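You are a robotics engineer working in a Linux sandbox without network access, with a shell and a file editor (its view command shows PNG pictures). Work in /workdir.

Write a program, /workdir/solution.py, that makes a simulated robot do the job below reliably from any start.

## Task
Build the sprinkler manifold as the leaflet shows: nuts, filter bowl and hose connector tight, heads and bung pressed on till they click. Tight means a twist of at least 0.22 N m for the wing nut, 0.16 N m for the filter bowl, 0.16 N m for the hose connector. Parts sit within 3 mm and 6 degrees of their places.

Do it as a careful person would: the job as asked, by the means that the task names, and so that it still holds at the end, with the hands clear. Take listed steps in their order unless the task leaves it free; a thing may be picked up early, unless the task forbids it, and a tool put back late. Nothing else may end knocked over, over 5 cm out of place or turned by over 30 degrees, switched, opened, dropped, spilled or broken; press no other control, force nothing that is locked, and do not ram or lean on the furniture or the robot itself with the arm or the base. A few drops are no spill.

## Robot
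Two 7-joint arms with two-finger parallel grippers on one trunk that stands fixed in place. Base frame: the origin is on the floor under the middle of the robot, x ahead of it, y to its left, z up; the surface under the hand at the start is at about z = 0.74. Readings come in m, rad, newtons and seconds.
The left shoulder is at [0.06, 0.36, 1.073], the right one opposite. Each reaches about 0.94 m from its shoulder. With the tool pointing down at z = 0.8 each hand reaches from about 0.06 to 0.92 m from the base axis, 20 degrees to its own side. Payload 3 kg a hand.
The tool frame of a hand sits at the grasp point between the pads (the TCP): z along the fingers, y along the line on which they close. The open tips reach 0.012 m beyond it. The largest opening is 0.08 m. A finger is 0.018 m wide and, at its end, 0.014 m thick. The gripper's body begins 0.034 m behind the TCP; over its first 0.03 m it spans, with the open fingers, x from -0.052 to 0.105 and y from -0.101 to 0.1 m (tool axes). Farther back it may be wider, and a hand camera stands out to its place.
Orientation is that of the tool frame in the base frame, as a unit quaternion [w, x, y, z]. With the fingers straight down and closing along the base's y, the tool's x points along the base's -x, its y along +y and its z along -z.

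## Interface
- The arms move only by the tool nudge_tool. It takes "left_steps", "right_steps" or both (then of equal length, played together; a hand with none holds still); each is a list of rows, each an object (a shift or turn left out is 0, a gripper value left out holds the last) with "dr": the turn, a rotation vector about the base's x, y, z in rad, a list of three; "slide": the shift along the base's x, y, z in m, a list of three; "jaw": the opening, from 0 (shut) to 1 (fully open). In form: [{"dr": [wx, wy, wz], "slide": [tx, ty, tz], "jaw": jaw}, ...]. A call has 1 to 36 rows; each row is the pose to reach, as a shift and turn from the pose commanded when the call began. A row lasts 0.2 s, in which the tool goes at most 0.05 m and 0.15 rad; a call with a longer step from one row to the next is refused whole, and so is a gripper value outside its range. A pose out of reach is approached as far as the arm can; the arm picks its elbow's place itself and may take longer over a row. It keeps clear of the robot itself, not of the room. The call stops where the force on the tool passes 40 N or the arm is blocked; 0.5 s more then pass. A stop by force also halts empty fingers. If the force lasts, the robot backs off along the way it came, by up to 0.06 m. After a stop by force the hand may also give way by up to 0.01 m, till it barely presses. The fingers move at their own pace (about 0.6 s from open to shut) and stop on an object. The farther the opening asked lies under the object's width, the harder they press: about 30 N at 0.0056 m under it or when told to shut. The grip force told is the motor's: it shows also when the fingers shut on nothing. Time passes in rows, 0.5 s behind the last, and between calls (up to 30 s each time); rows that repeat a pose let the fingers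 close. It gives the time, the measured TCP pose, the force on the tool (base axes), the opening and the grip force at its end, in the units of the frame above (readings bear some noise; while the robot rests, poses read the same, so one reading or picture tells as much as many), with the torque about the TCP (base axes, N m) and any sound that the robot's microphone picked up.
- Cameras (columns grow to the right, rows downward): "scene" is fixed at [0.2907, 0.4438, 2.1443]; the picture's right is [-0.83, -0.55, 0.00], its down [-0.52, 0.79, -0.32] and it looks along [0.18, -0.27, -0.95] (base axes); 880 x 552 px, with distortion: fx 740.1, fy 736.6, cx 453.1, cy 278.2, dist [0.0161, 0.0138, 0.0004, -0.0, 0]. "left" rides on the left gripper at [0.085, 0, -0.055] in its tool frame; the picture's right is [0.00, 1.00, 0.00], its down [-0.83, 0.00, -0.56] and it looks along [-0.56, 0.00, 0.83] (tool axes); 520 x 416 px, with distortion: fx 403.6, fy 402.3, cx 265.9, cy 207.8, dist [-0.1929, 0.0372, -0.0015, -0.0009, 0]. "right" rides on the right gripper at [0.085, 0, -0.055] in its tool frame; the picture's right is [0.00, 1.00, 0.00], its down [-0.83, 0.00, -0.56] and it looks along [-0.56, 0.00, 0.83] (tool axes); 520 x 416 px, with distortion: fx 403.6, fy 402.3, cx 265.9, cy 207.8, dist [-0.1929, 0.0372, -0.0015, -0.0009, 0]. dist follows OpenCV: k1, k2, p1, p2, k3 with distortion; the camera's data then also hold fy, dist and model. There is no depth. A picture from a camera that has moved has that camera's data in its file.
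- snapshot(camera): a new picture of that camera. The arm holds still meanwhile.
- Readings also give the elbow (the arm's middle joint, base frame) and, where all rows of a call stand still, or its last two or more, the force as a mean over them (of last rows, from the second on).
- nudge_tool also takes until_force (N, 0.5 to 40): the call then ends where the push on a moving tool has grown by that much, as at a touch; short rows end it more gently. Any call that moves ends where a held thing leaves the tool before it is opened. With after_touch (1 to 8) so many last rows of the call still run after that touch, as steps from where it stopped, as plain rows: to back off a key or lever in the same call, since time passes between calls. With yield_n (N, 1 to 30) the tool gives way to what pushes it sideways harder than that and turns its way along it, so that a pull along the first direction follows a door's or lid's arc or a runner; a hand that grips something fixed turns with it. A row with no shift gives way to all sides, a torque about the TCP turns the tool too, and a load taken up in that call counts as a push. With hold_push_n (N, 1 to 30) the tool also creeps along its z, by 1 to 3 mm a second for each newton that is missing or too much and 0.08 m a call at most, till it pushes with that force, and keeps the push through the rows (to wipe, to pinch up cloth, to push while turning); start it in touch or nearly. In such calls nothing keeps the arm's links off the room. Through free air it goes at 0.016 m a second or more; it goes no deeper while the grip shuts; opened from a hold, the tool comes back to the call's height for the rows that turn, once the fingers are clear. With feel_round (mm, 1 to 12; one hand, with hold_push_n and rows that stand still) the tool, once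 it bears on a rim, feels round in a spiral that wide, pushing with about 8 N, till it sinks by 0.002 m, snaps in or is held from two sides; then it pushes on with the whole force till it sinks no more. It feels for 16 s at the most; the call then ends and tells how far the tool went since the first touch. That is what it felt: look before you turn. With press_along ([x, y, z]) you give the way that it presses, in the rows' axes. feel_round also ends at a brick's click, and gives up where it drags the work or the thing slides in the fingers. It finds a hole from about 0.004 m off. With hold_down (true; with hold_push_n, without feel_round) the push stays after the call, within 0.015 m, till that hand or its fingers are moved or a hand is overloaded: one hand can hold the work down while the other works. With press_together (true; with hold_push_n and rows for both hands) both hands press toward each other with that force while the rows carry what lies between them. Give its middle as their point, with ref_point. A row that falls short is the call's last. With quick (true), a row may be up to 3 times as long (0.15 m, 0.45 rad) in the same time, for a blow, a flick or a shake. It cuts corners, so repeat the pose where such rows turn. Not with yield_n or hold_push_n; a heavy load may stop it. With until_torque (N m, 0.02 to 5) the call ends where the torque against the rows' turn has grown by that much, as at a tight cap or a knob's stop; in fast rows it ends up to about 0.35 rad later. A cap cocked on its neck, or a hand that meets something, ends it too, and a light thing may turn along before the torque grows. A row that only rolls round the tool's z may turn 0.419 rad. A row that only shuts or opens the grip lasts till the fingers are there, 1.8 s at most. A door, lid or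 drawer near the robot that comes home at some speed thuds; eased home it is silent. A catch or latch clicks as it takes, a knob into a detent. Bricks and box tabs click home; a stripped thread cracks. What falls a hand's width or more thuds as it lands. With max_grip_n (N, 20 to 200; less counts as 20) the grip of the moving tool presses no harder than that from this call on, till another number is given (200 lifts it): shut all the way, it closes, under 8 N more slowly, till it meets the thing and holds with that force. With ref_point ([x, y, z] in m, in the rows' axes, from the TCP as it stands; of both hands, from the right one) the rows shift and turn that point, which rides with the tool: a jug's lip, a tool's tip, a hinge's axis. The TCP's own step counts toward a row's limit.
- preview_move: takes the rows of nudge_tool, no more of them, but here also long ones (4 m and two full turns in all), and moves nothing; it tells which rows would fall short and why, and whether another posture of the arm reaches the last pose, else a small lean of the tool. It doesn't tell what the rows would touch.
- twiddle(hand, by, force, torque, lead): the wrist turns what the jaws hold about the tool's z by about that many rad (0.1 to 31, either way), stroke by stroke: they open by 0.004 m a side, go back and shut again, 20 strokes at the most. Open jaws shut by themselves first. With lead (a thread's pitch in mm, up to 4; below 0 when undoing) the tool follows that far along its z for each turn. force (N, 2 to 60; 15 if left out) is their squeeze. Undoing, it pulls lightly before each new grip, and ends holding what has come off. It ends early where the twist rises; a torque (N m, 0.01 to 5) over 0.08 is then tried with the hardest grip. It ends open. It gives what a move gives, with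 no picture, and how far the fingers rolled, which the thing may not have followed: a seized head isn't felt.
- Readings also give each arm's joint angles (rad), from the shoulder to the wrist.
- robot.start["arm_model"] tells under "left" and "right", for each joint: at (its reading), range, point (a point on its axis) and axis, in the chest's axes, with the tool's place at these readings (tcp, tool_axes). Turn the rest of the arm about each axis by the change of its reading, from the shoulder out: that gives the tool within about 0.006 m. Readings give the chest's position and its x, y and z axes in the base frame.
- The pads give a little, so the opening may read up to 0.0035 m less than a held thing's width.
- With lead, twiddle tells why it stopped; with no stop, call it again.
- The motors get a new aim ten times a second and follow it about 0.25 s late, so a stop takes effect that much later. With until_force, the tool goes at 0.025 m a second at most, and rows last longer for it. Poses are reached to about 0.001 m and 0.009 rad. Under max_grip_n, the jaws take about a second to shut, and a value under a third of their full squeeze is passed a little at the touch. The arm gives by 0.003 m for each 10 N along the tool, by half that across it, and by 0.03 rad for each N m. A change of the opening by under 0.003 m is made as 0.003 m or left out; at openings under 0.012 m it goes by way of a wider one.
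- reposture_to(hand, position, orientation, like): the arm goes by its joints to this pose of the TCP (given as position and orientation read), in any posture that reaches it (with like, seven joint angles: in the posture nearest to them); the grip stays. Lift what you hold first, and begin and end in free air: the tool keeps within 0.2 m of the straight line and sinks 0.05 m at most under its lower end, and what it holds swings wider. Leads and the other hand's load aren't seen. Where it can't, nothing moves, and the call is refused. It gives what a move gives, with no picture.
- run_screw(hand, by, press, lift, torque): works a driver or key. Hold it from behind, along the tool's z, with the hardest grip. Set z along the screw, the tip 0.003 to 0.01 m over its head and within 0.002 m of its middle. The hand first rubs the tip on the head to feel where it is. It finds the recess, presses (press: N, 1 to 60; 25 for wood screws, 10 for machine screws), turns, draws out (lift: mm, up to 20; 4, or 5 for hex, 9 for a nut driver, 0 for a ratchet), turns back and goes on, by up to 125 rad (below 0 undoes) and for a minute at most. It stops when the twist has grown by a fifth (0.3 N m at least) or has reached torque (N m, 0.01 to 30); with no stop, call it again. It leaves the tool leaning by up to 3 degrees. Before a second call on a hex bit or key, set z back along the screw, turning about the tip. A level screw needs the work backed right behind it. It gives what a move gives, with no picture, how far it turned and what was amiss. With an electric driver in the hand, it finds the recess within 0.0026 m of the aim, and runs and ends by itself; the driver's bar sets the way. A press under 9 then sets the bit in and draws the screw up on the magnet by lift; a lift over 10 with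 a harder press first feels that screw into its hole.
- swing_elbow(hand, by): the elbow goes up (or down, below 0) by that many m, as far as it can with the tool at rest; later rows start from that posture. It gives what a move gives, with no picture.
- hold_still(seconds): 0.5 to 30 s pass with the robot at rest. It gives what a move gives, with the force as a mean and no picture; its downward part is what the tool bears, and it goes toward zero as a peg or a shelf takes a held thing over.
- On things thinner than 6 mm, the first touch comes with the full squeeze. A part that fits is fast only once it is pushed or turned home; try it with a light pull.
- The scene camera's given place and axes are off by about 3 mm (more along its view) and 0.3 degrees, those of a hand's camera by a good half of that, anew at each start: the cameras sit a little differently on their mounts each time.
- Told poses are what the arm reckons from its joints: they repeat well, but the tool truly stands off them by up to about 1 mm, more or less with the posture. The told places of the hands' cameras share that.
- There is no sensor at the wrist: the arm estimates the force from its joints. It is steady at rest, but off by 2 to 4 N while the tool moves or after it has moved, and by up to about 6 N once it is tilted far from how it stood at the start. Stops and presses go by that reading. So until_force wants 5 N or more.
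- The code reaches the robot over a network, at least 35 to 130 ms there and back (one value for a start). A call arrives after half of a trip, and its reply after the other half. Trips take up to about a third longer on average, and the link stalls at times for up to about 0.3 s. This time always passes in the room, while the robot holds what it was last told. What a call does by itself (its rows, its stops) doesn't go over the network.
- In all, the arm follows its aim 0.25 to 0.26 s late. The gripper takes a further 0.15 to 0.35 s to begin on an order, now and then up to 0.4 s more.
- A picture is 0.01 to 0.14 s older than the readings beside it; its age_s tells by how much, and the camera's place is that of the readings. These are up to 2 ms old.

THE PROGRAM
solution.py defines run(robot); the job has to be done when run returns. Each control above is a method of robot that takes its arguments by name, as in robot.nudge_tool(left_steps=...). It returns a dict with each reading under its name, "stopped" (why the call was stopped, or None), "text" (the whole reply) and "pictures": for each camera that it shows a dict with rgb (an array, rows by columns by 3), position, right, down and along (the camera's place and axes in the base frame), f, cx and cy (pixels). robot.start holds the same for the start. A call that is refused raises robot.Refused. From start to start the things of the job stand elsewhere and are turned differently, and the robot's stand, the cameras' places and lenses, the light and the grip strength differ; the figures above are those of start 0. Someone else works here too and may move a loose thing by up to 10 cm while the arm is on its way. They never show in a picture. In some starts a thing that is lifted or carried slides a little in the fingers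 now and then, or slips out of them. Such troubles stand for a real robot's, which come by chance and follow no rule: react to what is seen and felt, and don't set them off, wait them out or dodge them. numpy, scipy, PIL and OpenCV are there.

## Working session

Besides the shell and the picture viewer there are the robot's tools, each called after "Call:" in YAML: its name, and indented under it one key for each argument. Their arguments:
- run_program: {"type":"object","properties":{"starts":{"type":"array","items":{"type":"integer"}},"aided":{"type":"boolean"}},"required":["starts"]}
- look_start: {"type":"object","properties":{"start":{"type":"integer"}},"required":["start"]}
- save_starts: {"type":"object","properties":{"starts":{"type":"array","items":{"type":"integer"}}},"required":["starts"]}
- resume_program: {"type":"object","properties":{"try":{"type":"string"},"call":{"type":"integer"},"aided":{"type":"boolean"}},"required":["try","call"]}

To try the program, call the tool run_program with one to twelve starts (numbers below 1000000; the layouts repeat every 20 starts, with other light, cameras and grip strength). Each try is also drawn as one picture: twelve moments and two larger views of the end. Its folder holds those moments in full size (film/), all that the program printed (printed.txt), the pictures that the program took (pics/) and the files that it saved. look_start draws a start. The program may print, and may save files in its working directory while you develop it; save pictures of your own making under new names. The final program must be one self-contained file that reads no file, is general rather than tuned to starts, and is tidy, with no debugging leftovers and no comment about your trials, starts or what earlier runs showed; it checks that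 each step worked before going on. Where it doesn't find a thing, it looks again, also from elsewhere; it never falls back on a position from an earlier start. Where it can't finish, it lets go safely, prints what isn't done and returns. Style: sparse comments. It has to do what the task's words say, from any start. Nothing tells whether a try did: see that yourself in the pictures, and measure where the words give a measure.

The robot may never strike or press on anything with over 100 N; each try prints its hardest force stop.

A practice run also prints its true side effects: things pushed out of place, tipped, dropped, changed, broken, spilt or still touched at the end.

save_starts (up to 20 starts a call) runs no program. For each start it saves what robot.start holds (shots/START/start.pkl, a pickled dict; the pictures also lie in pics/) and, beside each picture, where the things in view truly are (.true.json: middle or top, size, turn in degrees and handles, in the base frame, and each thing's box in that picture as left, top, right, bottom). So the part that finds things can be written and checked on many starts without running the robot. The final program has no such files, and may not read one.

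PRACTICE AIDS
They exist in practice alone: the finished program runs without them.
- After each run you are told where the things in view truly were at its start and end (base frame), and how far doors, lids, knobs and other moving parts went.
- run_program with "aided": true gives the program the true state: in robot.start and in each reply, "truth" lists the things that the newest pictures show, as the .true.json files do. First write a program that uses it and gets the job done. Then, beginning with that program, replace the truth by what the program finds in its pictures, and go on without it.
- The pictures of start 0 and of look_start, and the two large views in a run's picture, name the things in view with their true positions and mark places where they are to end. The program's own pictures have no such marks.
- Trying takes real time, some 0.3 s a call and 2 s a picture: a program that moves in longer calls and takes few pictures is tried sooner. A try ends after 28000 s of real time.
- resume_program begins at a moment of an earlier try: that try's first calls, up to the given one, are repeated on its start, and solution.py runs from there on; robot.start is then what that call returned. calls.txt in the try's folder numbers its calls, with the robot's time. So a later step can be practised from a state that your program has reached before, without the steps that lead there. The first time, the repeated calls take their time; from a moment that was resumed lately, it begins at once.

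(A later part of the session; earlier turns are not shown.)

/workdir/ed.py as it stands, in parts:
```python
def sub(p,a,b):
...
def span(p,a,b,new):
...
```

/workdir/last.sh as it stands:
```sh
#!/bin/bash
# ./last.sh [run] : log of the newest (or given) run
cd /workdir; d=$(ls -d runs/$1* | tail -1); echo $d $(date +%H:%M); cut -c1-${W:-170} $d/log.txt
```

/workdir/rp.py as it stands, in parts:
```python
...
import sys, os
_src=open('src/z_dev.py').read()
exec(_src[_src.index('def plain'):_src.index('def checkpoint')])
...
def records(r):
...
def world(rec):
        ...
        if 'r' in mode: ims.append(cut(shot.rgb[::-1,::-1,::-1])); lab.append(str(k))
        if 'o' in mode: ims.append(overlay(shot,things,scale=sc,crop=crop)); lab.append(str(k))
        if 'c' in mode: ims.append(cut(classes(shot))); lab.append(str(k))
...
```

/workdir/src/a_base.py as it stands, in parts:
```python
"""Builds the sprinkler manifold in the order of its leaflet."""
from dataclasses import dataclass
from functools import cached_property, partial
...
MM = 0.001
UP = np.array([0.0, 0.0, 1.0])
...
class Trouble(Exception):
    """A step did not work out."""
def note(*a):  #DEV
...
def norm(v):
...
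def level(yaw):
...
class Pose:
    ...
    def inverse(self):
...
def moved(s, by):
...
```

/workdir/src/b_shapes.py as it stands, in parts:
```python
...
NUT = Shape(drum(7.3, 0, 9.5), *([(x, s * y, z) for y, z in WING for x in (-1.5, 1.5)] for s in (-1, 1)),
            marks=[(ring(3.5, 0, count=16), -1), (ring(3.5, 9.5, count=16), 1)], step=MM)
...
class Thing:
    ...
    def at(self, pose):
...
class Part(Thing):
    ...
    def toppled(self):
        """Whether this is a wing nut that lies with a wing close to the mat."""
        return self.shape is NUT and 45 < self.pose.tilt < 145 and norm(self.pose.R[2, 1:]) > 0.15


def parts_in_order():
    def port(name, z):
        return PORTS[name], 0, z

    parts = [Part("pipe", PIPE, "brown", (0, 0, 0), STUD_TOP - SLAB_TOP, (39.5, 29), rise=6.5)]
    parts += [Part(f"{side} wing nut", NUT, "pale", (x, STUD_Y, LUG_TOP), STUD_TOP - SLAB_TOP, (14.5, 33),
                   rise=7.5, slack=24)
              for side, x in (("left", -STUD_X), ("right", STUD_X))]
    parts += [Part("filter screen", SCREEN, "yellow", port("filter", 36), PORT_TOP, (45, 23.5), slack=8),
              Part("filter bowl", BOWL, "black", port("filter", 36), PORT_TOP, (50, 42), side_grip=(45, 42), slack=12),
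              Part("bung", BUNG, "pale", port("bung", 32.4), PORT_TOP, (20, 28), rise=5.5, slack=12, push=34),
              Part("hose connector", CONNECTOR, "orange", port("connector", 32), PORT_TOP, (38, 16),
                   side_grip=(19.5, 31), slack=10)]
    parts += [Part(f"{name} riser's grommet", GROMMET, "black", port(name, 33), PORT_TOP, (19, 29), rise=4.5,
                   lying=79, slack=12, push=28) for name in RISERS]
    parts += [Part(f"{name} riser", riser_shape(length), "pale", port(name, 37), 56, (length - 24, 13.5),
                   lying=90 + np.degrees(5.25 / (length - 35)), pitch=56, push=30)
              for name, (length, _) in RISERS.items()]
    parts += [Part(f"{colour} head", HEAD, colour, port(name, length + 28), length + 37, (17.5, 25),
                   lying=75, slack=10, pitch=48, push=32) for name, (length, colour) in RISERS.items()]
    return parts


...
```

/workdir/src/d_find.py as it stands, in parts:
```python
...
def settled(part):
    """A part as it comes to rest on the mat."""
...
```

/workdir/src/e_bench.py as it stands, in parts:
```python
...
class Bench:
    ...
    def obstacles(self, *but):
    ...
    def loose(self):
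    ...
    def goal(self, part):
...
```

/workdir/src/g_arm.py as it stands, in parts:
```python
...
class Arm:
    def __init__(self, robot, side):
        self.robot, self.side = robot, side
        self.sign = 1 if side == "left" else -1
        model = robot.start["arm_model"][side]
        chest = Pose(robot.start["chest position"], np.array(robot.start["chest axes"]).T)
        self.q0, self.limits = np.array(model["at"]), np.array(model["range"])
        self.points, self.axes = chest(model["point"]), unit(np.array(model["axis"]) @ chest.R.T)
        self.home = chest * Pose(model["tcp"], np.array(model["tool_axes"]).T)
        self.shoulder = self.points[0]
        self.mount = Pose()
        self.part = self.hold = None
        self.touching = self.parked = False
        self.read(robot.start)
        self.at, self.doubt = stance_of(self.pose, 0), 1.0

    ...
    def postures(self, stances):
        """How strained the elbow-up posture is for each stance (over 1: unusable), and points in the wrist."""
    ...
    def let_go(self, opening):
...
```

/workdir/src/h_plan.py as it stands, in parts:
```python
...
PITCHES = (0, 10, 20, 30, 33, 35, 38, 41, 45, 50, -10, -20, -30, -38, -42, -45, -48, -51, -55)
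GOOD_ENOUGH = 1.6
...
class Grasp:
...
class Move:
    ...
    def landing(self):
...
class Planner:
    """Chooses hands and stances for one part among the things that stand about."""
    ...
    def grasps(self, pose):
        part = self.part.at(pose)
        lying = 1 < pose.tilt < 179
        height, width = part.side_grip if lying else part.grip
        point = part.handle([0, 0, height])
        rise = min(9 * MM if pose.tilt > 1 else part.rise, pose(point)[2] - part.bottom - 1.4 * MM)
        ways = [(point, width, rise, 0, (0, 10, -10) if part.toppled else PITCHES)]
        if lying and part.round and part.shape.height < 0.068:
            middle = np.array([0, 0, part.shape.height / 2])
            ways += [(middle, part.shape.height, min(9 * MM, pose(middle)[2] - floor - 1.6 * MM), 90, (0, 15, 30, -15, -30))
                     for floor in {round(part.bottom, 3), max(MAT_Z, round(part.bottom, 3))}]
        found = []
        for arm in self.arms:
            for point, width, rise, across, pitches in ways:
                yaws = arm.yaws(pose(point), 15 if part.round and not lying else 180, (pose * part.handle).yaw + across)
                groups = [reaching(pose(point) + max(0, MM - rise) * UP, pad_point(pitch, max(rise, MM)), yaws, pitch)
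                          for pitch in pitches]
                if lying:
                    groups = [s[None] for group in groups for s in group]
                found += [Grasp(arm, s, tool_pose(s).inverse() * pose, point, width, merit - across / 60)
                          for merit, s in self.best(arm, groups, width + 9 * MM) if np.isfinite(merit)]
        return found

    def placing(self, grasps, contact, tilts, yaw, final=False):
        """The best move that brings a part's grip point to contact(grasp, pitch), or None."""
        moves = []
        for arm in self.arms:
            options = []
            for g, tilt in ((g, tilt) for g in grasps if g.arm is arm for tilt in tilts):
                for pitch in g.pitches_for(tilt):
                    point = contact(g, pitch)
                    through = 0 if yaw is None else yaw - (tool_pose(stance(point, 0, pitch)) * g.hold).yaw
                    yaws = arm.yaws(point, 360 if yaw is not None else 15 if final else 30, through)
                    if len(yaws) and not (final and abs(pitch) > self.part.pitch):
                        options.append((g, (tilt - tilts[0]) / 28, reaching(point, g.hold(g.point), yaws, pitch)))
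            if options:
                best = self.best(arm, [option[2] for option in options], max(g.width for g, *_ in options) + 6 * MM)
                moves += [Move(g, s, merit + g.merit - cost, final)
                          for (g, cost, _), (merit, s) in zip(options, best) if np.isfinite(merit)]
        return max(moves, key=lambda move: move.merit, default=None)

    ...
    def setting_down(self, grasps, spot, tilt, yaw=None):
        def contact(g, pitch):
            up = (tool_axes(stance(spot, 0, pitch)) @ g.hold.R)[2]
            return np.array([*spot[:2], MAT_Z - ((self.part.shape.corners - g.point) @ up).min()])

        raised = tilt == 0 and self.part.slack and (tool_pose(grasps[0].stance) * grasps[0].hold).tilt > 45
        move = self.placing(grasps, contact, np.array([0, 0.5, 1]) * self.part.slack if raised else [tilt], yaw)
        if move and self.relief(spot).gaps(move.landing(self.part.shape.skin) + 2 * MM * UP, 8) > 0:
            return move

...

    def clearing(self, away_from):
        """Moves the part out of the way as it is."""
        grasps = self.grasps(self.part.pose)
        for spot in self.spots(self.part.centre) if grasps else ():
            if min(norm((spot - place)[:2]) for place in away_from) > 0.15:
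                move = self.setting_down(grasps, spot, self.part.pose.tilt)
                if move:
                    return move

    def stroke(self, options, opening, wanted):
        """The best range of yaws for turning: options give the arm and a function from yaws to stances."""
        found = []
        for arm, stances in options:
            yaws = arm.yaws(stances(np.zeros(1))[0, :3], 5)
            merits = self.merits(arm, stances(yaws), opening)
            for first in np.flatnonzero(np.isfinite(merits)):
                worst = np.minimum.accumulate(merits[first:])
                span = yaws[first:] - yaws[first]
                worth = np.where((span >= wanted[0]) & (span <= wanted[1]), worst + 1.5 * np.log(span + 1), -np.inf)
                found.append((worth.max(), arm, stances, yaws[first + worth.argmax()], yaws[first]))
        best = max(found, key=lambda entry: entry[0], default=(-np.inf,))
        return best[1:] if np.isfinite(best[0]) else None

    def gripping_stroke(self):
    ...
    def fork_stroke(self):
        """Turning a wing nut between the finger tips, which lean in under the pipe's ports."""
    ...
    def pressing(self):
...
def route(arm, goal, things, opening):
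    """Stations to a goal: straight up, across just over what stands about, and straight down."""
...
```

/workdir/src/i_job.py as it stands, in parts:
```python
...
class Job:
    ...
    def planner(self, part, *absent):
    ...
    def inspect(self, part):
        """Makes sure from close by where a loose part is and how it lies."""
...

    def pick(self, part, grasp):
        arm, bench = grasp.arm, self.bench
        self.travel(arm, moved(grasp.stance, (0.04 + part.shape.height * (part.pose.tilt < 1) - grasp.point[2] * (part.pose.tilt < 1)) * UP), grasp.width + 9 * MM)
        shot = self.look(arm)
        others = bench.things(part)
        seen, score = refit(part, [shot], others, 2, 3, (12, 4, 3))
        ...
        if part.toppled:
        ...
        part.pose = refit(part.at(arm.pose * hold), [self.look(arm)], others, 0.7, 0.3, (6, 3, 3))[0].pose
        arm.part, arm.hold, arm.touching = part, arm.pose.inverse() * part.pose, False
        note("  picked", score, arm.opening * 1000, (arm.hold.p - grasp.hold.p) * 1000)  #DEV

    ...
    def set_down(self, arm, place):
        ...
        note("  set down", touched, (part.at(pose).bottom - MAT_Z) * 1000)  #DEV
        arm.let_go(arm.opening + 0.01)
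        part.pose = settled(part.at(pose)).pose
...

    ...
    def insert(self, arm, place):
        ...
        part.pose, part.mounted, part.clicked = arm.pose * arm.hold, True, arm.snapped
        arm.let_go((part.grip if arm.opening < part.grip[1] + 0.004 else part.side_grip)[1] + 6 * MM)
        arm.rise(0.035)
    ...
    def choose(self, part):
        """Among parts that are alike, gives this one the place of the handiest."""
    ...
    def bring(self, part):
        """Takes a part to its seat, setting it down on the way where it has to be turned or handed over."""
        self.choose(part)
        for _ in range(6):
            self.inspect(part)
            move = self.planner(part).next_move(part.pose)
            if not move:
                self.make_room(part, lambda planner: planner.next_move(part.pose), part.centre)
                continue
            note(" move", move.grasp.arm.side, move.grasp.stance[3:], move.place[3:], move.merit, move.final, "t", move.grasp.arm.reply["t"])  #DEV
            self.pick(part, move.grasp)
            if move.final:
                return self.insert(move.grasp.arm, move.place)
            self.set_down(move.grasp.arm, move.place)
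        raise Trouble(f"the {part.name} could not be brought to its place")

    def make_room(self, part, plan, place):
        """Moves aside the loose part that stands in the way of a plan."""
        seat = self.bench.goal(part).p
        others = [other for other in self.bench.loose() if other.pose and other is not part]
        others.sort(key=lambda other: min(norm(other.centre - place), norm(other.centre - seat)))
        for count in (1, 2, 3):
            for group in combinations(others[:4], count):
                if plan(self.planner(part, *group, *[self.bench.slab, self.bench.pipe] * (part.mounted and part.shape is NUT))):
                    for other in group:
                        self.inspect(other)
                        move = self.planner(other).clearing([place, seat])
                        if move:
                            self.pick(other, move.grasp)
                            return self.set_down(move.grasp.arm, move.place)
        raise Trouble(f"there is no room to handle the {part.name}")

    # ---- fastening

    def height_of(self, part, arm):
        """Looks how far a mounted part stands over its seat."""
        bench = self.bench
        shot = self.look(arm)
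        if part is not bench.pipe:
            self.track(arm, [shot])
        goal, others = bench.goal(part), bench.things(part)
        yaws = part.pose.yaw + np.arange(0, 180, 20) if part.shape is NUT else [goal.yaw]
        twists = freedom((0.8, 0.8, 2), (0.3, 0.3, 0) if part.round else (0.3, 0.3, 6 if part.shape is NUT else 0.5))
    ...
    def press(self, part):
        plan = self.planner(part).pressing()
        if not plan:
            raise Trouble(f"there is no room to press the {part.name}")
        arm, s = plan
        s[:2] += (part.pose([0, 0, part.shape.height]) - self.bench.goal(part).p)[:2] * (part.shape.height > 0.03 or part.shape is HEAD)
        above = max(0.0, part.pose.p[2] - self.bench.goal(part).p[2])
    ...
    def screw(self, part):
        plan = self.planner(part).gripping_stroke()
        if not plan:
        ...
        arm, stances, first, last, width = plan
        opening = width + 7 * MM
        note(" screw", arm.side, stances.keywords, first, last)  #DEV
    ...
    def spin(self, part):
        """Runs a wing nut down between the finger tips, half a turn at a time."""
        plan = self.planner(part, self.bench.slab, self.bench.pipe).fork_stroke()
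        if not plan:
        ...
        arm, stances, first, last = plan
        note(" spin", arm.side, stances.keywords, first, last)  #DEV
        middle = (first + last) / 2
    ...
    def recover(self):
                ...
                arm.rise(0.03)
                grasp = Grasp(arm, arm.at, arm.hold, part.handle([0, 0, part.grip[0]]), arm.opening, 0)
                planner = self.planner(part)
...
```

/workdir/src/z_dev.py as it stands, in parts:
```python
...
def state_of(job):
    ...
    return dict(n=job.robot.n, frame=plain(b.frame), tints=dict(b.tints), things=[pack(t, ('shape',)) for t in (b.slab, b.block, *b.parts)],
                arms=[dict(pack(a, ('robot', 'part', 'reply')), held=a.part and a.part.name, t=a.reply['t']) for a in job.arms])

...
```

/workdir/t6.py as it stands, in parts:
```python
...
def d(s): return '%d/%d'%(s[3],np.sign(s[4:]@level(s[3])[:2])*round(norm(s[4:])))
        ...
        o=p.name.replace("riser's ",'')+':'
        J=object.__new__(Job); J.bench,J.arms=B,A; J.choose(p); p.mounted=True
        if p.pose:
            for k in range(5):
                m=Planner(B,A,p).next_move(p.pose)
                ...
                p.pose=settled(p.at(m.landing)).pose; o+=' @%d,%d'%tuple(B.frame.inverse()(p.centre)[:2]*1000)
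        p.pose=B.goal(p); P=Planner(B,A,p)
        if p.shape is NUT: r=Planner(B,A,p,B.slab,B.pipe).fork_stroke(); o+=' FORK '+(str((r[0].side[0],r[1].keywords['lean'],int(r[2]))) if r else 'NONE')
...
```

View /workdir/v/a.png

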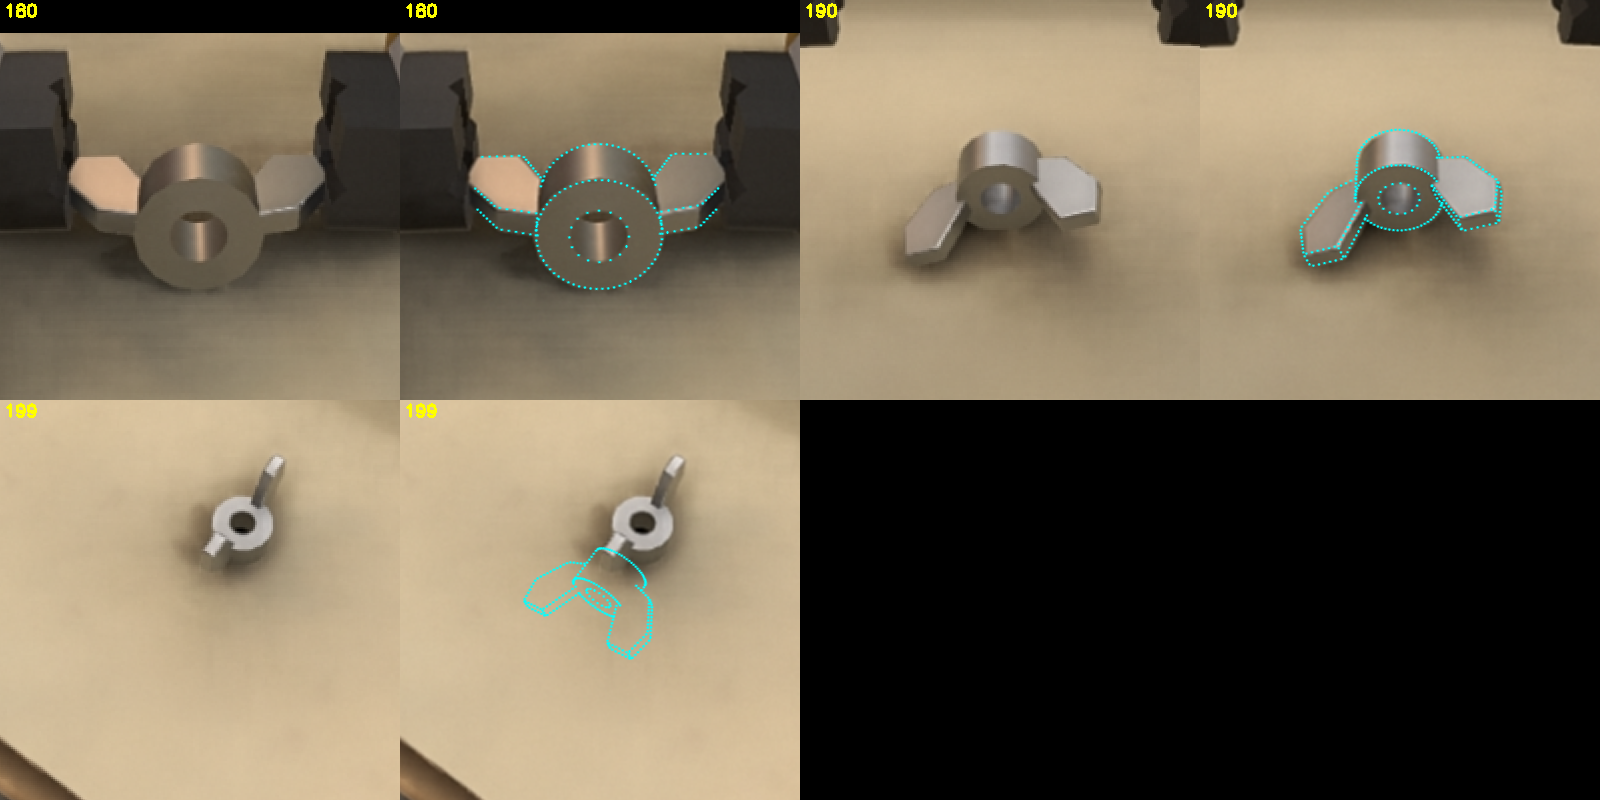

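```bash
cd /workdir && ./py - <<'EOF'
from ed import *
sub('b_shapes.py',"rise=7.5, slack=24)","rise=7.5, slack=32)")
sub('b_shapes.py',"""        return self.shape is NUT and 45 < self.pose.tilt < 145 and norm(self.pose.R[2, 1:]) > 0.15""","""        return self.shape is NUT and abs(self.pose.R[2, 1]) > 0.15""")
sub('b_shapes.py',"that lies with a wing close to the mat","that has rolled onto one wing")
sub('h_plan.py',"(0, 10, -10) if part.toppled else PITCHES)]\n","""(0,) if part.toppled else PITCHES)]
        if part.shape is NUT and pose.tilt < 1:
            ways.append((np.array([0, 0, 6 * MM]), 14.6 * MM, 4.4 * MM, 90, (0, 10, 20, -10, -20)))
""")
sub('h_plan.py',"options.append((g, (tilt - tilts[0]) / 28,","options.append((g, (tilt - tilts[0]) ** 2 / (20 * tilts[-1] + 1),")
sub('h_plan.py',"np.array([0, 0.5, 1]) * self.part.slack","np.array([0.3, 0.7, 1]) * self.part.slack")
sub('h_plan.py',"(tilt - tilts[0]) ** 2 / (20 * tilts[-1] + 1)","(tilt ** 2 - tilts[0] ** 2) / (20 * tilts[-1] + 1)")
sub('i_job.py',"arm.part, arm.hold, arm.touching = part, arm.pose.inverse() * part.pose, False","arm.part, arm.hold, arm.grasp, arm.touching = part, arm.pose.inverse() * part.pose, grasp, False")
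sub('i_job.py',"arm.let_go((part.grip if arm.opening < part.grip[1] + 0.004 else part.side_grip)[1] + 6 * MM)","arm.let_go(arm.grasp.width + 6 * MM)")
sub('i_job.py',"arm.let_go(arm.opening + 0.01)","arm.let_go(arm.grasp.width + 7 * MM)")
sub('i_job.py',"Grasp(arm, arm.at, arm.hold, part.handle([0, 0, part.grip[0]]), arm.opening, 0)","replace(arm.grasp, hold=arm.hold)")
sub('a_base.py',"import dataclass","import dataclass, replace")
sub('g_arm.py',"        self.part = self.hold = None\n        self.touching = self.parked","        self.part = self.hold = self.grasp = None\n        self.touching = self.parked")
sub('z_dev.py',"('robot', 'part', 'reply')","('robot', 'part', 'reply', 'grasp')")
span('i_job.py',"        self.choose(part)\n","    # ---- fastening",'''        self.choose(part)
        for _ in range(8):
            self.inspect(part)
            for may_shift in (False, True)[part.shape is not NUT or part.pose.tilt < 1:]:
                plan = partial(Planner.next_move, pose=part.pose, may_shift=may_shift)
                move = plan(self.planner(part))
                if move or self.make_room(part, plan):
                    break
            else:
                raise Trouble(f"there is no room to handle the {part.name}")
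            if move:
                self.pick(part, move)
                if move.final:
                    return self.insert(move.grasp.arm, move.place)
                self.set_down(move.grasp.arm, move.place)
        raise Trouble(f"the {part.name} could not be brought to its place")

    def make_room(self, part, plan, *absent):
        """Moves aside a loose part that stands in the way of a plan, if there is one."""
        places = np.array([part.centre, self.bench.goal(part).p])
        others = [other for other in self.bench.loose() if other.pose and other is not part]
        others.sort(key=lambda other: norm(other.centre - places).min() + 0.05 * (other.pose.tilt > 1))
        for group in (group for count in (1, 2, 3) for group in combinations(others[:4], count)):
            if plan(self.planner(part, *group, *absent)):
                for other in group:
                    if self.planner(other).clearing(places):
                        self.inspect(other)
                        move = self.planner(other).clearing(places)
                        if move:
                            self.pick(other, move)
                            self.set_down(move.grasp.arm, move.place)
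                            return True
        return False

    def with_room(self, part, plan, *absent):
        for _ in range(4):
            found = plan(self.planner(part, *absent))
            if found:
                return found
            if not self.make_room(part, plan, *absent):
                break
        raise Trouble(f"there is no room to fasten the {part.name}")

''')
sub('i_job.py',"(False, True)[part.shape is not NUT or part.pose.tilt < 1:]","(False, True) if part.shape is NUT and part.pose.tilt > 1 else (True,)")
sub('i_job.py',"""    def pick(self, part, grasp):
        arm, bench = grasp.arm, self.bench
""","""    def pick(self, part, move):
        grasp, arm, bench = move.grasp, move.grasp.arm, self.bench
        note(" move", part.name, arm.side, *["%d/%d" % (s[3], round(s[4:] @ level(s[3])[:2])) for s in (grasp.stance, move.place)], move.merit, move.final, round(move.landing.tilt))  #DEV
""")
sub('i_job.py',"""        plan = self.planner(part).pressing()
        if not plan:
            raise Trouble(f"there is no room to press the {part.name}")
        arm, s = plan
""","""        arm, s = self.with_room(part, Planner.pressing)
""")
span('i_job.py',"        plan = self.planner(part).gripping_stroke()","        opening = width + 7","        arm, stances, first, last, width = self.with_room(part, Planner.gripping_stroke)\n")
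span('i_job.py',"        plan = self.planner(part, self.bench.slab, self.bench.pipe).fork_stroke()","        note(\" spin\"","        arm, stances, first, last = self.with_room(part, Planner.fork_stroke, self.bench.slab, self.bench.pipe)\n")
span('h_plan.py',"    def clearing(","    def stroke(",'''    def clearing(self, away_from):
        """Moves the part out of the way, upright if it can be."""
        grasps = self.grasps(self.part.pose)
        spots = [spot for spot in self.spots(self.part.centre) if norm((spot - away_from)[:, :2]).min() > 0.16]
        for tilt in dict.fromkeys((0, self.part.pose.tilt)) if grasps else ():
            for spot in spots[:12]:
                move = self.setting_down(grasps, spot, tilt)
                if move and move.merit > GOOD_ENOUGH - 1:
                    return move

''')
span('./t6.py',"            for k in range(5):","        p.pose=B.goal(p);",'''            J.inspect=lambda q:None
            def pick(q,m):
                global o,cur
                cur=q,m
                if q is not p: o+=' [%s]'%q.name
                if m.merit<3 or not m.final or norm(m.place[4:])>21: o+=' %s %s>%s m%.1f'%(m.grasp.arm.side[0],d(m.grasp.stance),d(m.place),m.merit)+'E'*int(m.grasp.endwise)
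            def set_down(a,pl):
                global o
                q,m=cur; q.pose=settled(q.at(m.landing)).pose; o+=' @%d,%d'%tuple(B.frame.inverse()(q.centre)[:2]*1000)+('LYING' if q.pose.tilt>1 else ' t%d'%m.landing.tilt)
            J.pick,J.set_down,J.insert=pick,set_down,lambda a,b:None
            try: J.bring(p)
            except Trouble as e: o+=' NONE'
        p.mounted=True
''')
sub('./t6.py',"; J.choose(p); p.mounted=True","")
EOF
(./py t6.py 3,0 > v/o1 2>&1 &  ./py t6.py 17,9 > v/o2 2>&1; wait; cat v/o1 v/o2); ./build.sh '{"stop":"short riser","resume":"/workdir/runs/029_start3/cp_169.pkl"}'
```

```text
3 [ 0.65 -0.01] 22s left wing nut: l -20/-42>-120/26 m4.7 @-121,-151 t22 FORK ('r', 8, 155) | right wing nut: l 101/-20>0/38 m2.1 @240,-127 t31 FORK ('l', 18, 50) | filter bowl: l 42/-10>-5/-10 m3.1 @-60,-111LYING r 175/-38>120/48 m3.6 @180,-174 t3 TURN ('r', 0, 110, -40) | hose connector: l 47/-51>-120/36 m4.7 @-119,-152 t3 TURN ('r', 0, 110, 50)
0 [ 0.68 -0.  ] 25s left wing nut: r 37/35>30/-33 m4.4 @-61,-150 t22 FORK ('r', 8, 155) | right wing nut: [filter screen] r 49/0>60/0 m8.6 @-120,-151 t0 l -35/-10>-6/-10 m2.4 @0,-120LYING r -6/0>150/-58 m2.9 @-181,-154 t32 FORK ('l', 18, 55) | filter bowl: l 1/-10>-6/-10 m3.5 @-60,-111LYING r -6/30>90/-52 m4.0 @-1,-125 t8 TURN ('r', 0, 110, -40) | hose connector: l 78/-51>-120/36 m4.6 @-119,-152 t3 TURN ('l', 10, -55, -135) | short riser: r 50/0>219/0 m3.4 @-11,-140LYING l -141/-42>-120/55 m3.9
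17 [ 0.82 -0.08] 22s pipe: NONE | left wing nut: l -147/30>-120/-50 m4.7 @-59,-152 t9 FORK ('r', 8, 145) | right wing nut: r 25/20>120/-48 m4.4 @-61,-153 t22 FORK ('r', 18, 135) | filter bowl: l 7/10>-185/10 m3.4 @-120,-139LYING r -5/38>-60/-48 m3.9 @-59,-151 t3 TURN ('r', 20, 65, -15) | hose connector: l -45/0>-185/0 m3.4 @-120,-129LYING r -5/41>120/-46 m3.9 @-59,-124 t2 TURN ('l', 20, -45, -80)
9 [ 0.77 -0.01] 40s left wing nut: [bung] l 3/-10>-150/-10 m7.2 @-360,99 t0 [filter screen] l -9/0>-30/0 m7.8 @119,-152 t0 [bung] l 0/10>0/10 m7.9 @-360,99 t0 [bung] l 0/10>0/10 m7.9 @-360,99 t0 [bung] l 0/10>0/10 m7.9 @-360,99 t0 [bung] l 0/10>0/10 m7.9 @-360,99 t0 [bung] l 0/10>0/10 m7.9 @-360,99 t0 [bung] l 0/10>0/10 m7.9 @-360,99 t0 NONE FORK ('r', 8, 155) | right wing nut: l 67/10>-90/-48 m4.3 @-57,-152 t31 FORK ('l', 18, 50) | filter bowl: l 27/-55>-120/31 m4.8 @-60,-151 t3 TURN ('l', 0, 55, -95) | bung: l -60/30>-30/30 m5.4 | hose connector: l -62/38>-90/-49 m4.6 @-120,-151 t2 TURN ('l', 10, -45, -130) | long grommet: r -122/-15>92/-15 m3.9E @60,-152LYING l 1/35>-30/-32 m4.4 @-59,-150 t11 | red head: r 45/30>150/-60 m3.8 @-62,-178LYING r 150/-38>-30/37 m4.9
```

Call:
resume_program:
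  try: "029_start3"
  call: 169

```text
start 3: the program ran to its end; ended at 954 s after 264 calls; force stops 0; side effects: none; picture: runs/030_start3/film.png
truly, at the start (base frame, m): manifold pipe middle [0.5, 0.001, 0.775], turned -95.0 degrees; rubber grommet middle [0.45, -0.403, 0.763], turned -4.0 degrees; long riser middle [0.655, -0.308, 0.818], turned -95.0 degrees; rubber grommet middle [0.427, -0.283, 0.763], turned -141.0 degrees; short riser middle [0.609, -0.33, 0.792], turned -18.0 degrees; rubber grommet middle [0.519, -0.45, 0.763], turned -9.0 degrees; medium riser middle [0.661, -0.249, 0.808], turned -95.0 degrees; filter screen middle [0.604, 0.317, 0.779], turned 92.0 degrees; wing nut middle [0.568, 0.244, 0.759], turned -169.0 degrees; wing nut middle [0.484, 0.299, 0.759], turned 69.0 degrees; red sprinkler head middle [0.595, -0.376, 0.765], turned 173.0 degrees; green sprinkler head middle [0.423, -0.357, 0.765], turned -102.0 degrees; blue sprinkler head middle [0.701, -0.443, 0.765], turned -123.0 degrees; filter bowl middle [0.698, 0.404, 0.773], turned -138.0 degrees; hose connector middle [0.527, 0.364, 0.768], turned 47.0 degrees; flushing bung middle [0.538, 0.202, 0.765], turned -119.0 degrees
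truly, at the end (base frame, m): manifold pipe middle [0.635, -0.011, 0.8], turned -95.0 degrees; rubber grommet middle [0.45, -0.403, 0.763], turned -4.0 degrees; long riser middle [0.655, -0.308, 0.818], turned -95.0 degrees; rubber grommet middle [0.427, -0.283, 0.763], turned -141.0 degrees; short riser middle [0.609, -0.33, 0.792], turned -18.0 degrees; rubber grommet middle [0.519, -0.45, 0.763], turned -9.0 degrees; medium riser middle [0.661, -0.249, 0.808], turned -95.0 degrees; wing nut middle [0.607, -0.054, 0.792], turned 53.0 degrees; wing nut middle [0.615, 0.037, 0.792], turned -119.0 degrees; red sprinkler head middle [0.595, -0.376, 0.765], turned 173.0 degrees; green sprinkler head middle [0.423, -0.357, 0.765], turned -102.0 degrees; blue sprinkler head middle [0.701, -0.443, 0.765], turned -123.0 degrees; filter bowl middle [0.655, 0.069, 0.845], turned -41.0 degrees; hose connector middle [0.527, 0.364, 0.768], turned 47.0 degrees; flushing bung middle [0.635, -0.151, 0.822], turned -149.0 degrees; riser block middle [0.655, -0.308, 0.764], turned -95.0 degrees
the fingers did not find the right wing nut's wings
the right arm was stopped: it fell short
the left arm was stopped: it fell short
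the left arm was stopped: it fell short
not done: ['bung', 'hose connector', "short riser's grommet", "medium riser's grommet", "long riser's grommet", 'short riser', 'medium riser', 'long riser', 'green head', 'blue head', 'red head']
```

```bash
cd /workdir && ./last.sh | head -150
```

```text
runs/030_start3 21:55
== right wing nut call 169 t 363.6 cpu 1
[172][174] inspect right wing nut [(0.8, 91, -259, [-248.0, -102.0, 7.0])]
 move right wing nut left 101/-20 0/39 1.99 False 32
[177]  hover 0.56 [0.77 1.  ] [ 0.24  0.09 -0.  ]
[181]  picked 0.56 32.4 [0.05 0.13 0.04]
  set down True 0.22
[187][189] inspect right wing nut [(0.75, 0, -1, [241.0, -134.0, 9.0])]
 move right wing nut left 0/0 -15/0 8.02 True 0
[191]  hover 0.69 [0.64 1.  ] [-0.05  0.06  0.  ]
[195]  picked 0.69 32.6 [-0.38  0.36 -0.19]
[197]  hold 0.8 [ 0.48 -0.23  0.18] 0.8 [ 1.01 -0.23 -0.22] -0.09 [0.44 0.84]
  stud 0.87 [ 0.13 -0.13  0.  ]
  lag [-0.29 -0.12  0.22]
  push 7 6.22 [-0.39  0.08] [0 0] [0.6 0.7 0.3]
 spin left {'lean': 18} 50.0 -160.0
[205]  seen 0.82 0.45 [-0.65  0.5   6.27] -15.07 t 434.6
  fork -105.07 6.44 -160.0 False 0.13 [1.2 1.  0.8]
  fork 33.0 6.24 -160.0 False 0.07 [ 2.9  3.6 -1.2]
  fork 33.0 5.84 -160.0 False -0.1 [ 1.4 -0.1  0.6]
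  fork 33.0 5.54 -160.0 False -0.03 [0.2 1.3 0.2]
  fork 33.0 4.74 -160.0 False 0.19 [-0.5 -0.1  1.1]
  fork 33.0 5.44 -160.0 False 0.1 [-1.1  1.1  0.7]
  fork 33.0 5.44 -160.0 False -0.01 [-2.1  3.1  0.3]
  fork 33.0 5.54 -160.0 False -0.04 [-0.3  2.2  0.3]
  fork 33.0 5.44 -160.0 False -0.01 [-2.2 -0.9  3.1]
  fork 33.0 5.54 -160.0 False -0.04 [ 2.2 -0.7  6.2]
!! the fingers did not find the right wing nut's wings call 272
[275] spin left {'lean': 18} 50.0 -160.0
[277]  seen 0.78 0.37 [-0.43  0.3   1.57] -4.67 t 590.9
  fork -94.67 5.54 -160.0 False -0.04 [-1.9  2.6  0.3]
  fork 33.0 1.84 -160.0 False 0.07 [0.6 0.4 0.7]
  fork 33.0 1.04 -160.0 False -0.05 [0.7 0.7 1.2]
  fork 33.0 0.74 -145.04 True 0.07 [-2.5  0.1 -0.2]
  fork 33.0 0.74 -152.72 True -0.13 [-0.3  1.4  0.4]
[307]  seen 0.65 0.53 [0.12 0.95 0.81] -217.07 t 652.4
== filter screen call 307 t 652.4 cpu 7
[310][312] inspect filter screen [(0.76, 0, 0, [-323.0, -72.0, 27.0])]
 move filter screen left 0/0 -30/0 7.96 True 0
[314]  hover 0.75 [0.78 1.  ] [0.09 0.24 0.  ]
[318]  picked 0.75 23.3 [-0.33  0.1   0.01]
[320]  hold 0.72 [-0.35  0.28 -0.34] 0.7 [ 0.24  0.36 -1.57] -0.95 [0.77 0.72]
  lag [ 0.48 -0.1  -0.58]
  push 7 0.61 [0.18 0.2 ] [0 0] [1.3 0.4 1.4]
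[326]  seen 0.75 0.64 [-0.58  0.34  0.53] -5.12 t 688.2
== filter bowl call 326 t 688.2 cpu 8
[329][331] inspect filter bowl [(0.81, 90, 42, [-418.0, 13.0, 21.0])]
 move filter bowl left -137/35 -30/-47 4.67 False 8
[333]  hover 0.62 [0.51 1.  ] [-3.67 -1.49  0.  ]
[337]  picked 0.62 42.0 [ 1.67 -0.01 -1.13]
  set down True -1.87
[344][346] inspect filter bowl [(0.86, 0, 0, [-117.0, -146.0, 32.0])]
 move filter bowl right 45/0 30/0 8.52 True 0
[349]  hover 0.76 [0.89 1.  ] [-0.86 -0.93  0.  ]
[353]  picked 0.76 41.8 [ 0.6  -0.12 -0.09]
[355]  hold 0.67 [-0.61  0.29  0.42] 0.69 [-0.99  0.28  0.65] -1.06 [0.97 0.85]
  lag [0.64 0.09 0.56]
  push 7 10.06 [-0.56  0.09] [0 0] [-0.3  1.1  0.9]
[361]  seen 0.79 0.97 [-0.94 -0.45  6.53] -4.83 t 758.4
 screw right {'pitch': 0} 110.0 -40.0
[364]  turned 750.0 False 0.01 [-0.6  1.3  0.5] 43.0
  turned 900.0 False 0.01 [-1.1  0.   0.8] 42.7
  turned 1050.0 False -0.08 [0.  1.6 0.3] 42.7
  turned 1079.24 True -0.11 [-1.   0.9  1.3] 43.0
  turned 1079.71 True -0.14 [-0.7  2.4  1.4] 43.0
[402]  seen 0.77 0.96 [ 0.53 -1.2   0.87] -4.75 t 879.9
== bung call 402 t 879.9 cpu 13
[405][407] inspect bung [(0.81, 0, 0, [-203.0, -128.0, 13.0])]
 move bung right 45/0 15/0 8.42 True 0
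[409]  hover 0.73 [0.94 1.  ] [-0.01  0.21  0.  ]
[413]  picked 0.73 26.9 [0.53 0.07 0.21]
[415]  hold 0.56 [-0.59  0.04 -0.08] 0.59 [-1.52  0.03  0.53] -0.66 [0.91 0.78]
  lag [ 0.02  0.29 -0.19]
  push 7 1.21 [ 0.82 -0.21] [0 0] [-1.6  0.9  0.7]
  push 13 1.21 [ 0.62 -0.01] [0 0] [-2.4 -0.3  2.7]
  push 20 1.21 [ 0.32 -0.41] [0 0] [-2.2  0.7  4.2]
   heard snap 921.7
  push 27 -0.19 [ 0.42 -0.21] [0 0] [-5.8 -4.5 27.9]
!! the right arm was stopped: it fell short call 423
[426][427]  seen 0.82 1.0 [-0.76 -0.04  2.46] -4.9 t 928.9
!! the left arm was stopped: it fell short call 430
```

```bash
cd /workdir && tail -14 runs/030_start3/calls.txt; ls runs/030_start3/film; cat > t10.py <<'EOF'
from rp import *
from t6 import d
R=records('030'); B,A,arm,shot=world(R[427]); p=B.parts[5]
print(p.mounted,[a.at for a in A],[a.part for a in A])
a,s=Planner(B,A,p).pressing(); print(a.side,s)
st=np.array(route(a,moved(s,0.006*UP),B.obstacles(),0)); print(np.c_[st,a.postures(st)[0],a.q].round(2))
EOF
./py t10.py
```

```text
420 918.3 s nudge_tool
421 921.7 s nudge_tool
422 923.7 s nudge_tool
423 924.8 s nudge_tool
424 925.8 s nudge_tool
425 928.9 s nudge_tool
426 929.0 s snapshot
427 929.1 s snapshot
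428 933.4 s nudge_tool
429 940.0 s nudge_tool
430 944.9 s nudge_tool
431 947.3 s nudge_tool
432 948.3 s nudge_tool
433 953.7 s nudge_tool
00_101s.png
01_134s.png
02_165s.png
03_210s.png
04_250s.png
05_309s.png
06_365s.png
07_451s.png
08_532s.png
09_665s.png
10_782s.png
11_954s.png
True [array([ 0.50001923,  0.48011539,  1.10003846, -0.04407725,  0.02203856, -0.00004408]), array([  0.63562674,  -0.15013207,   0.92726586,  -5.21325056, -11.98051255,   0.97884187])] [None, None]
left [  0.63494059  -0.1499754    0.84736448 -45.           0.          -0.        ]
[[  0.5    0.48   1.1   -0.04   0.02  -0.     0.    -0.27  -0.3   -0.     2.32   0.     1.12  -0.27]
 [  0.5    0.48   1.1   -0.04   0.02  -0.     0.    -0.27  -0.3   -0.     2.32   0.     1.12  -0.27]
 [  0.51   0.45   1.1   -2.29   0.02  -0.     0.    -0.2   -0.3   -0.     2.32   0.     1.12  -0.24]
 [  0.51   0.42   1.1   -4.54   0.02  -0.     0.    -0.13  -0.29  -0.     2.31   0.     1.12  -0.2 ]
 [  0.52   0.39   1.08  -6.79   0.02  -0.     0.    -0.06  -0.27  -0.     2.34   0.     1.07  -0.17]
 [  0.53   0.35   1.06  -9.04   0.02  -0.     0.     0.01  -0.23  -0.     2.35   0.     1.02  -0.14]
 [  0.53   0.32   1.04 -11.28   0.02  -0.     0.     0.08  -0.18  -0.     2.36   0.     0.96  -0.12]
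 [  0.54   0.29   1.02 -13.53   0.02  -0.     0.     0.14  -0.12  -0.     2.35  -0.     0.91  -0.09]
 [  0.55   0.26   1.   -15.78   0.01  -0.     0.     0.2   -0.06  -0.     2.34  -0.     0.87  -0.07]
 [  0.55   0.23   0.98 -18.03   0.01  -0.     0.     0.26   0.01  -0.     2.31  -0.     0.82  -0.05]
 [  0.56   0.2    0.96 -20.27   0.01  -0.     0.     0.32   0.09  -0.     2.27  -0.     0.78  -0.04]
 [  0.57   0.17   0.94 -22.52   0.01  -0.     0.     0.37   0.16  -0.     2.22  -0.     0.75  -0.03]
 [  0.57   0.13   0.92 -24.77   0.01  -0.     0.06   0.41   0.25  -0.     2.17  -0.     0.73  -0.02]
 [  0.58   0.1    0.92 -27.02   0.01  -0.     0.     0.46   0.29  -0.     2.09  -0.     0.76  -0.01]
 [  0.59   0.07   0.92 -29.27   0.01  -0.     0.     0.5    0.34  -0.     2.01  -0.     0.79  -0.01]
 [  0.59   0.04   0.92 -31.51   0.01  -0.     0.     0.54   0.4   -0.     1.92  -0.     0.82  -0.01]
 [  0.6    0.01   0.92 -33.76   0.01  -0.     0.     0.58   0.46  -0.     1.83  -0.     0.86  -0.01]
 [  0.61  -0.02   0.92 -36.01   0.    -0.     0.     0.61   0.52  -0.     1.72  -0.     0.9   -0.02]
 [  0.61  -0.06   0.92 -38.26   0.    -0.     0.     0.64   0.59   0.     1.6   -0.     0.95  -0.02]
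 [  0.62  -0.09   0.9  -40.5    0.    -0.     0.     0.67   0.7    0.     1.47   0.     0.97  -0.03]
 [  0.63  -0.12   0.88 -42.75   0.    -0.     0.     0.7    0.82   0.     1.32   0.     1.    -0.05]
 [  0.63  -0.15   0.88 -45.     0.     0.     0.     0.73   0.93   0.     1.13   0.     1.08  -0.06]
 [  0.63  -0.15   0.88 -45.     0.     0.     0.     0.73   0.93   0.     1.13   0.     1.08  -0.06]
 [  0.63  -0.15   0.85 -45.     0.     0.     0.     0.73   0.97   0.     1.13   0.     1.04  -0.06]]
```

View /workdir/runs/030_start3/film.png

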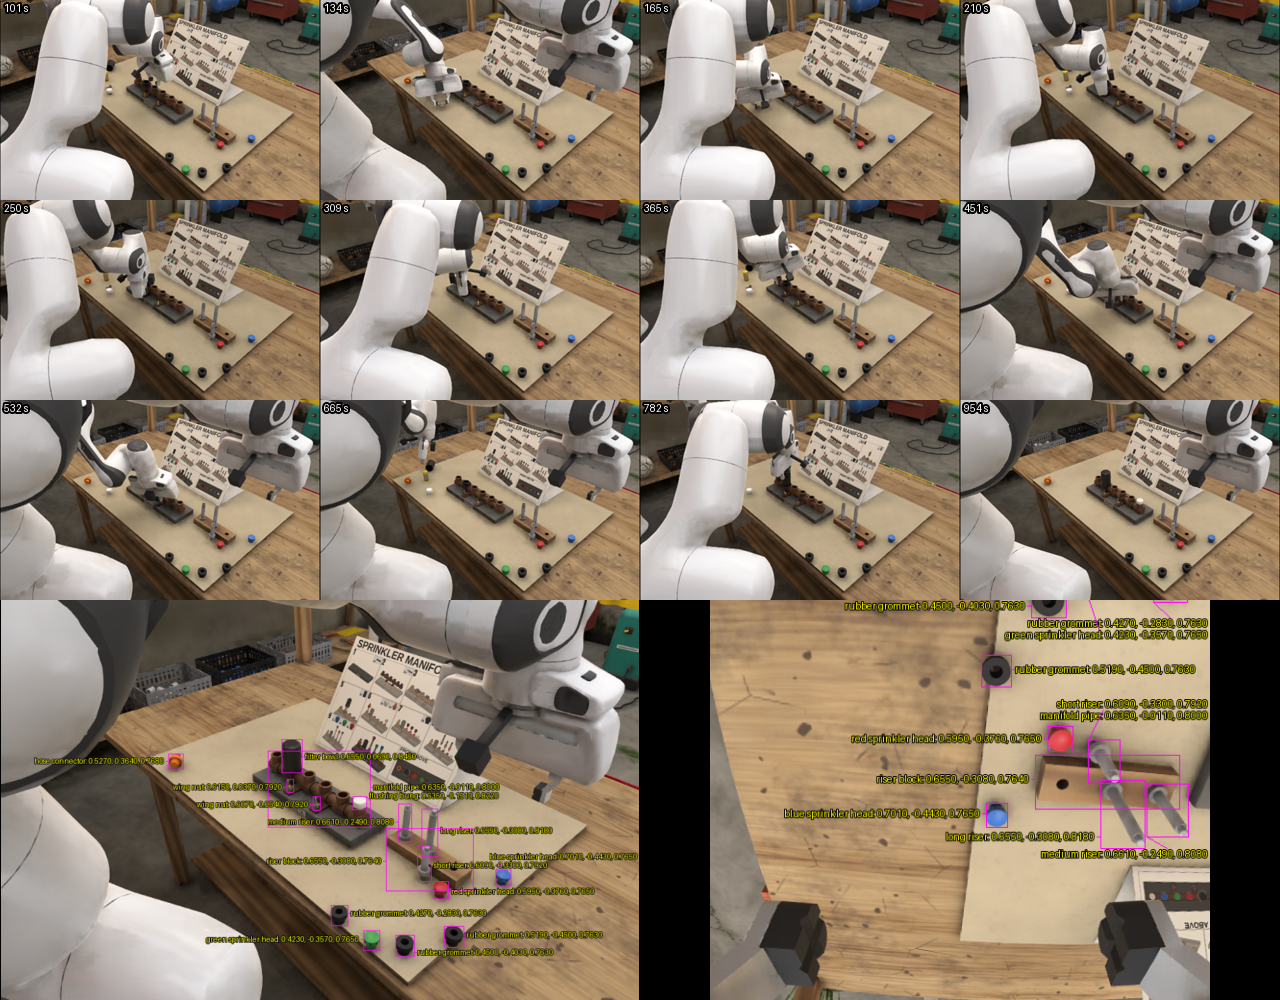

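```bash
cd /workdir && sed -i 's/overlay(shot,things,scale=sc,crop=crop)/overlay(shot,things,scale=sc,crop=crop,gamma=0.7)/' rp.py && ./py rp.py 030 329,331,333,337,355,402 "filter bowl" 130 o && cp v/a.png v/b.png && ./py rp.py 030 409,413,415,427 "bung" 100 ro
```

```text
(no output)
```

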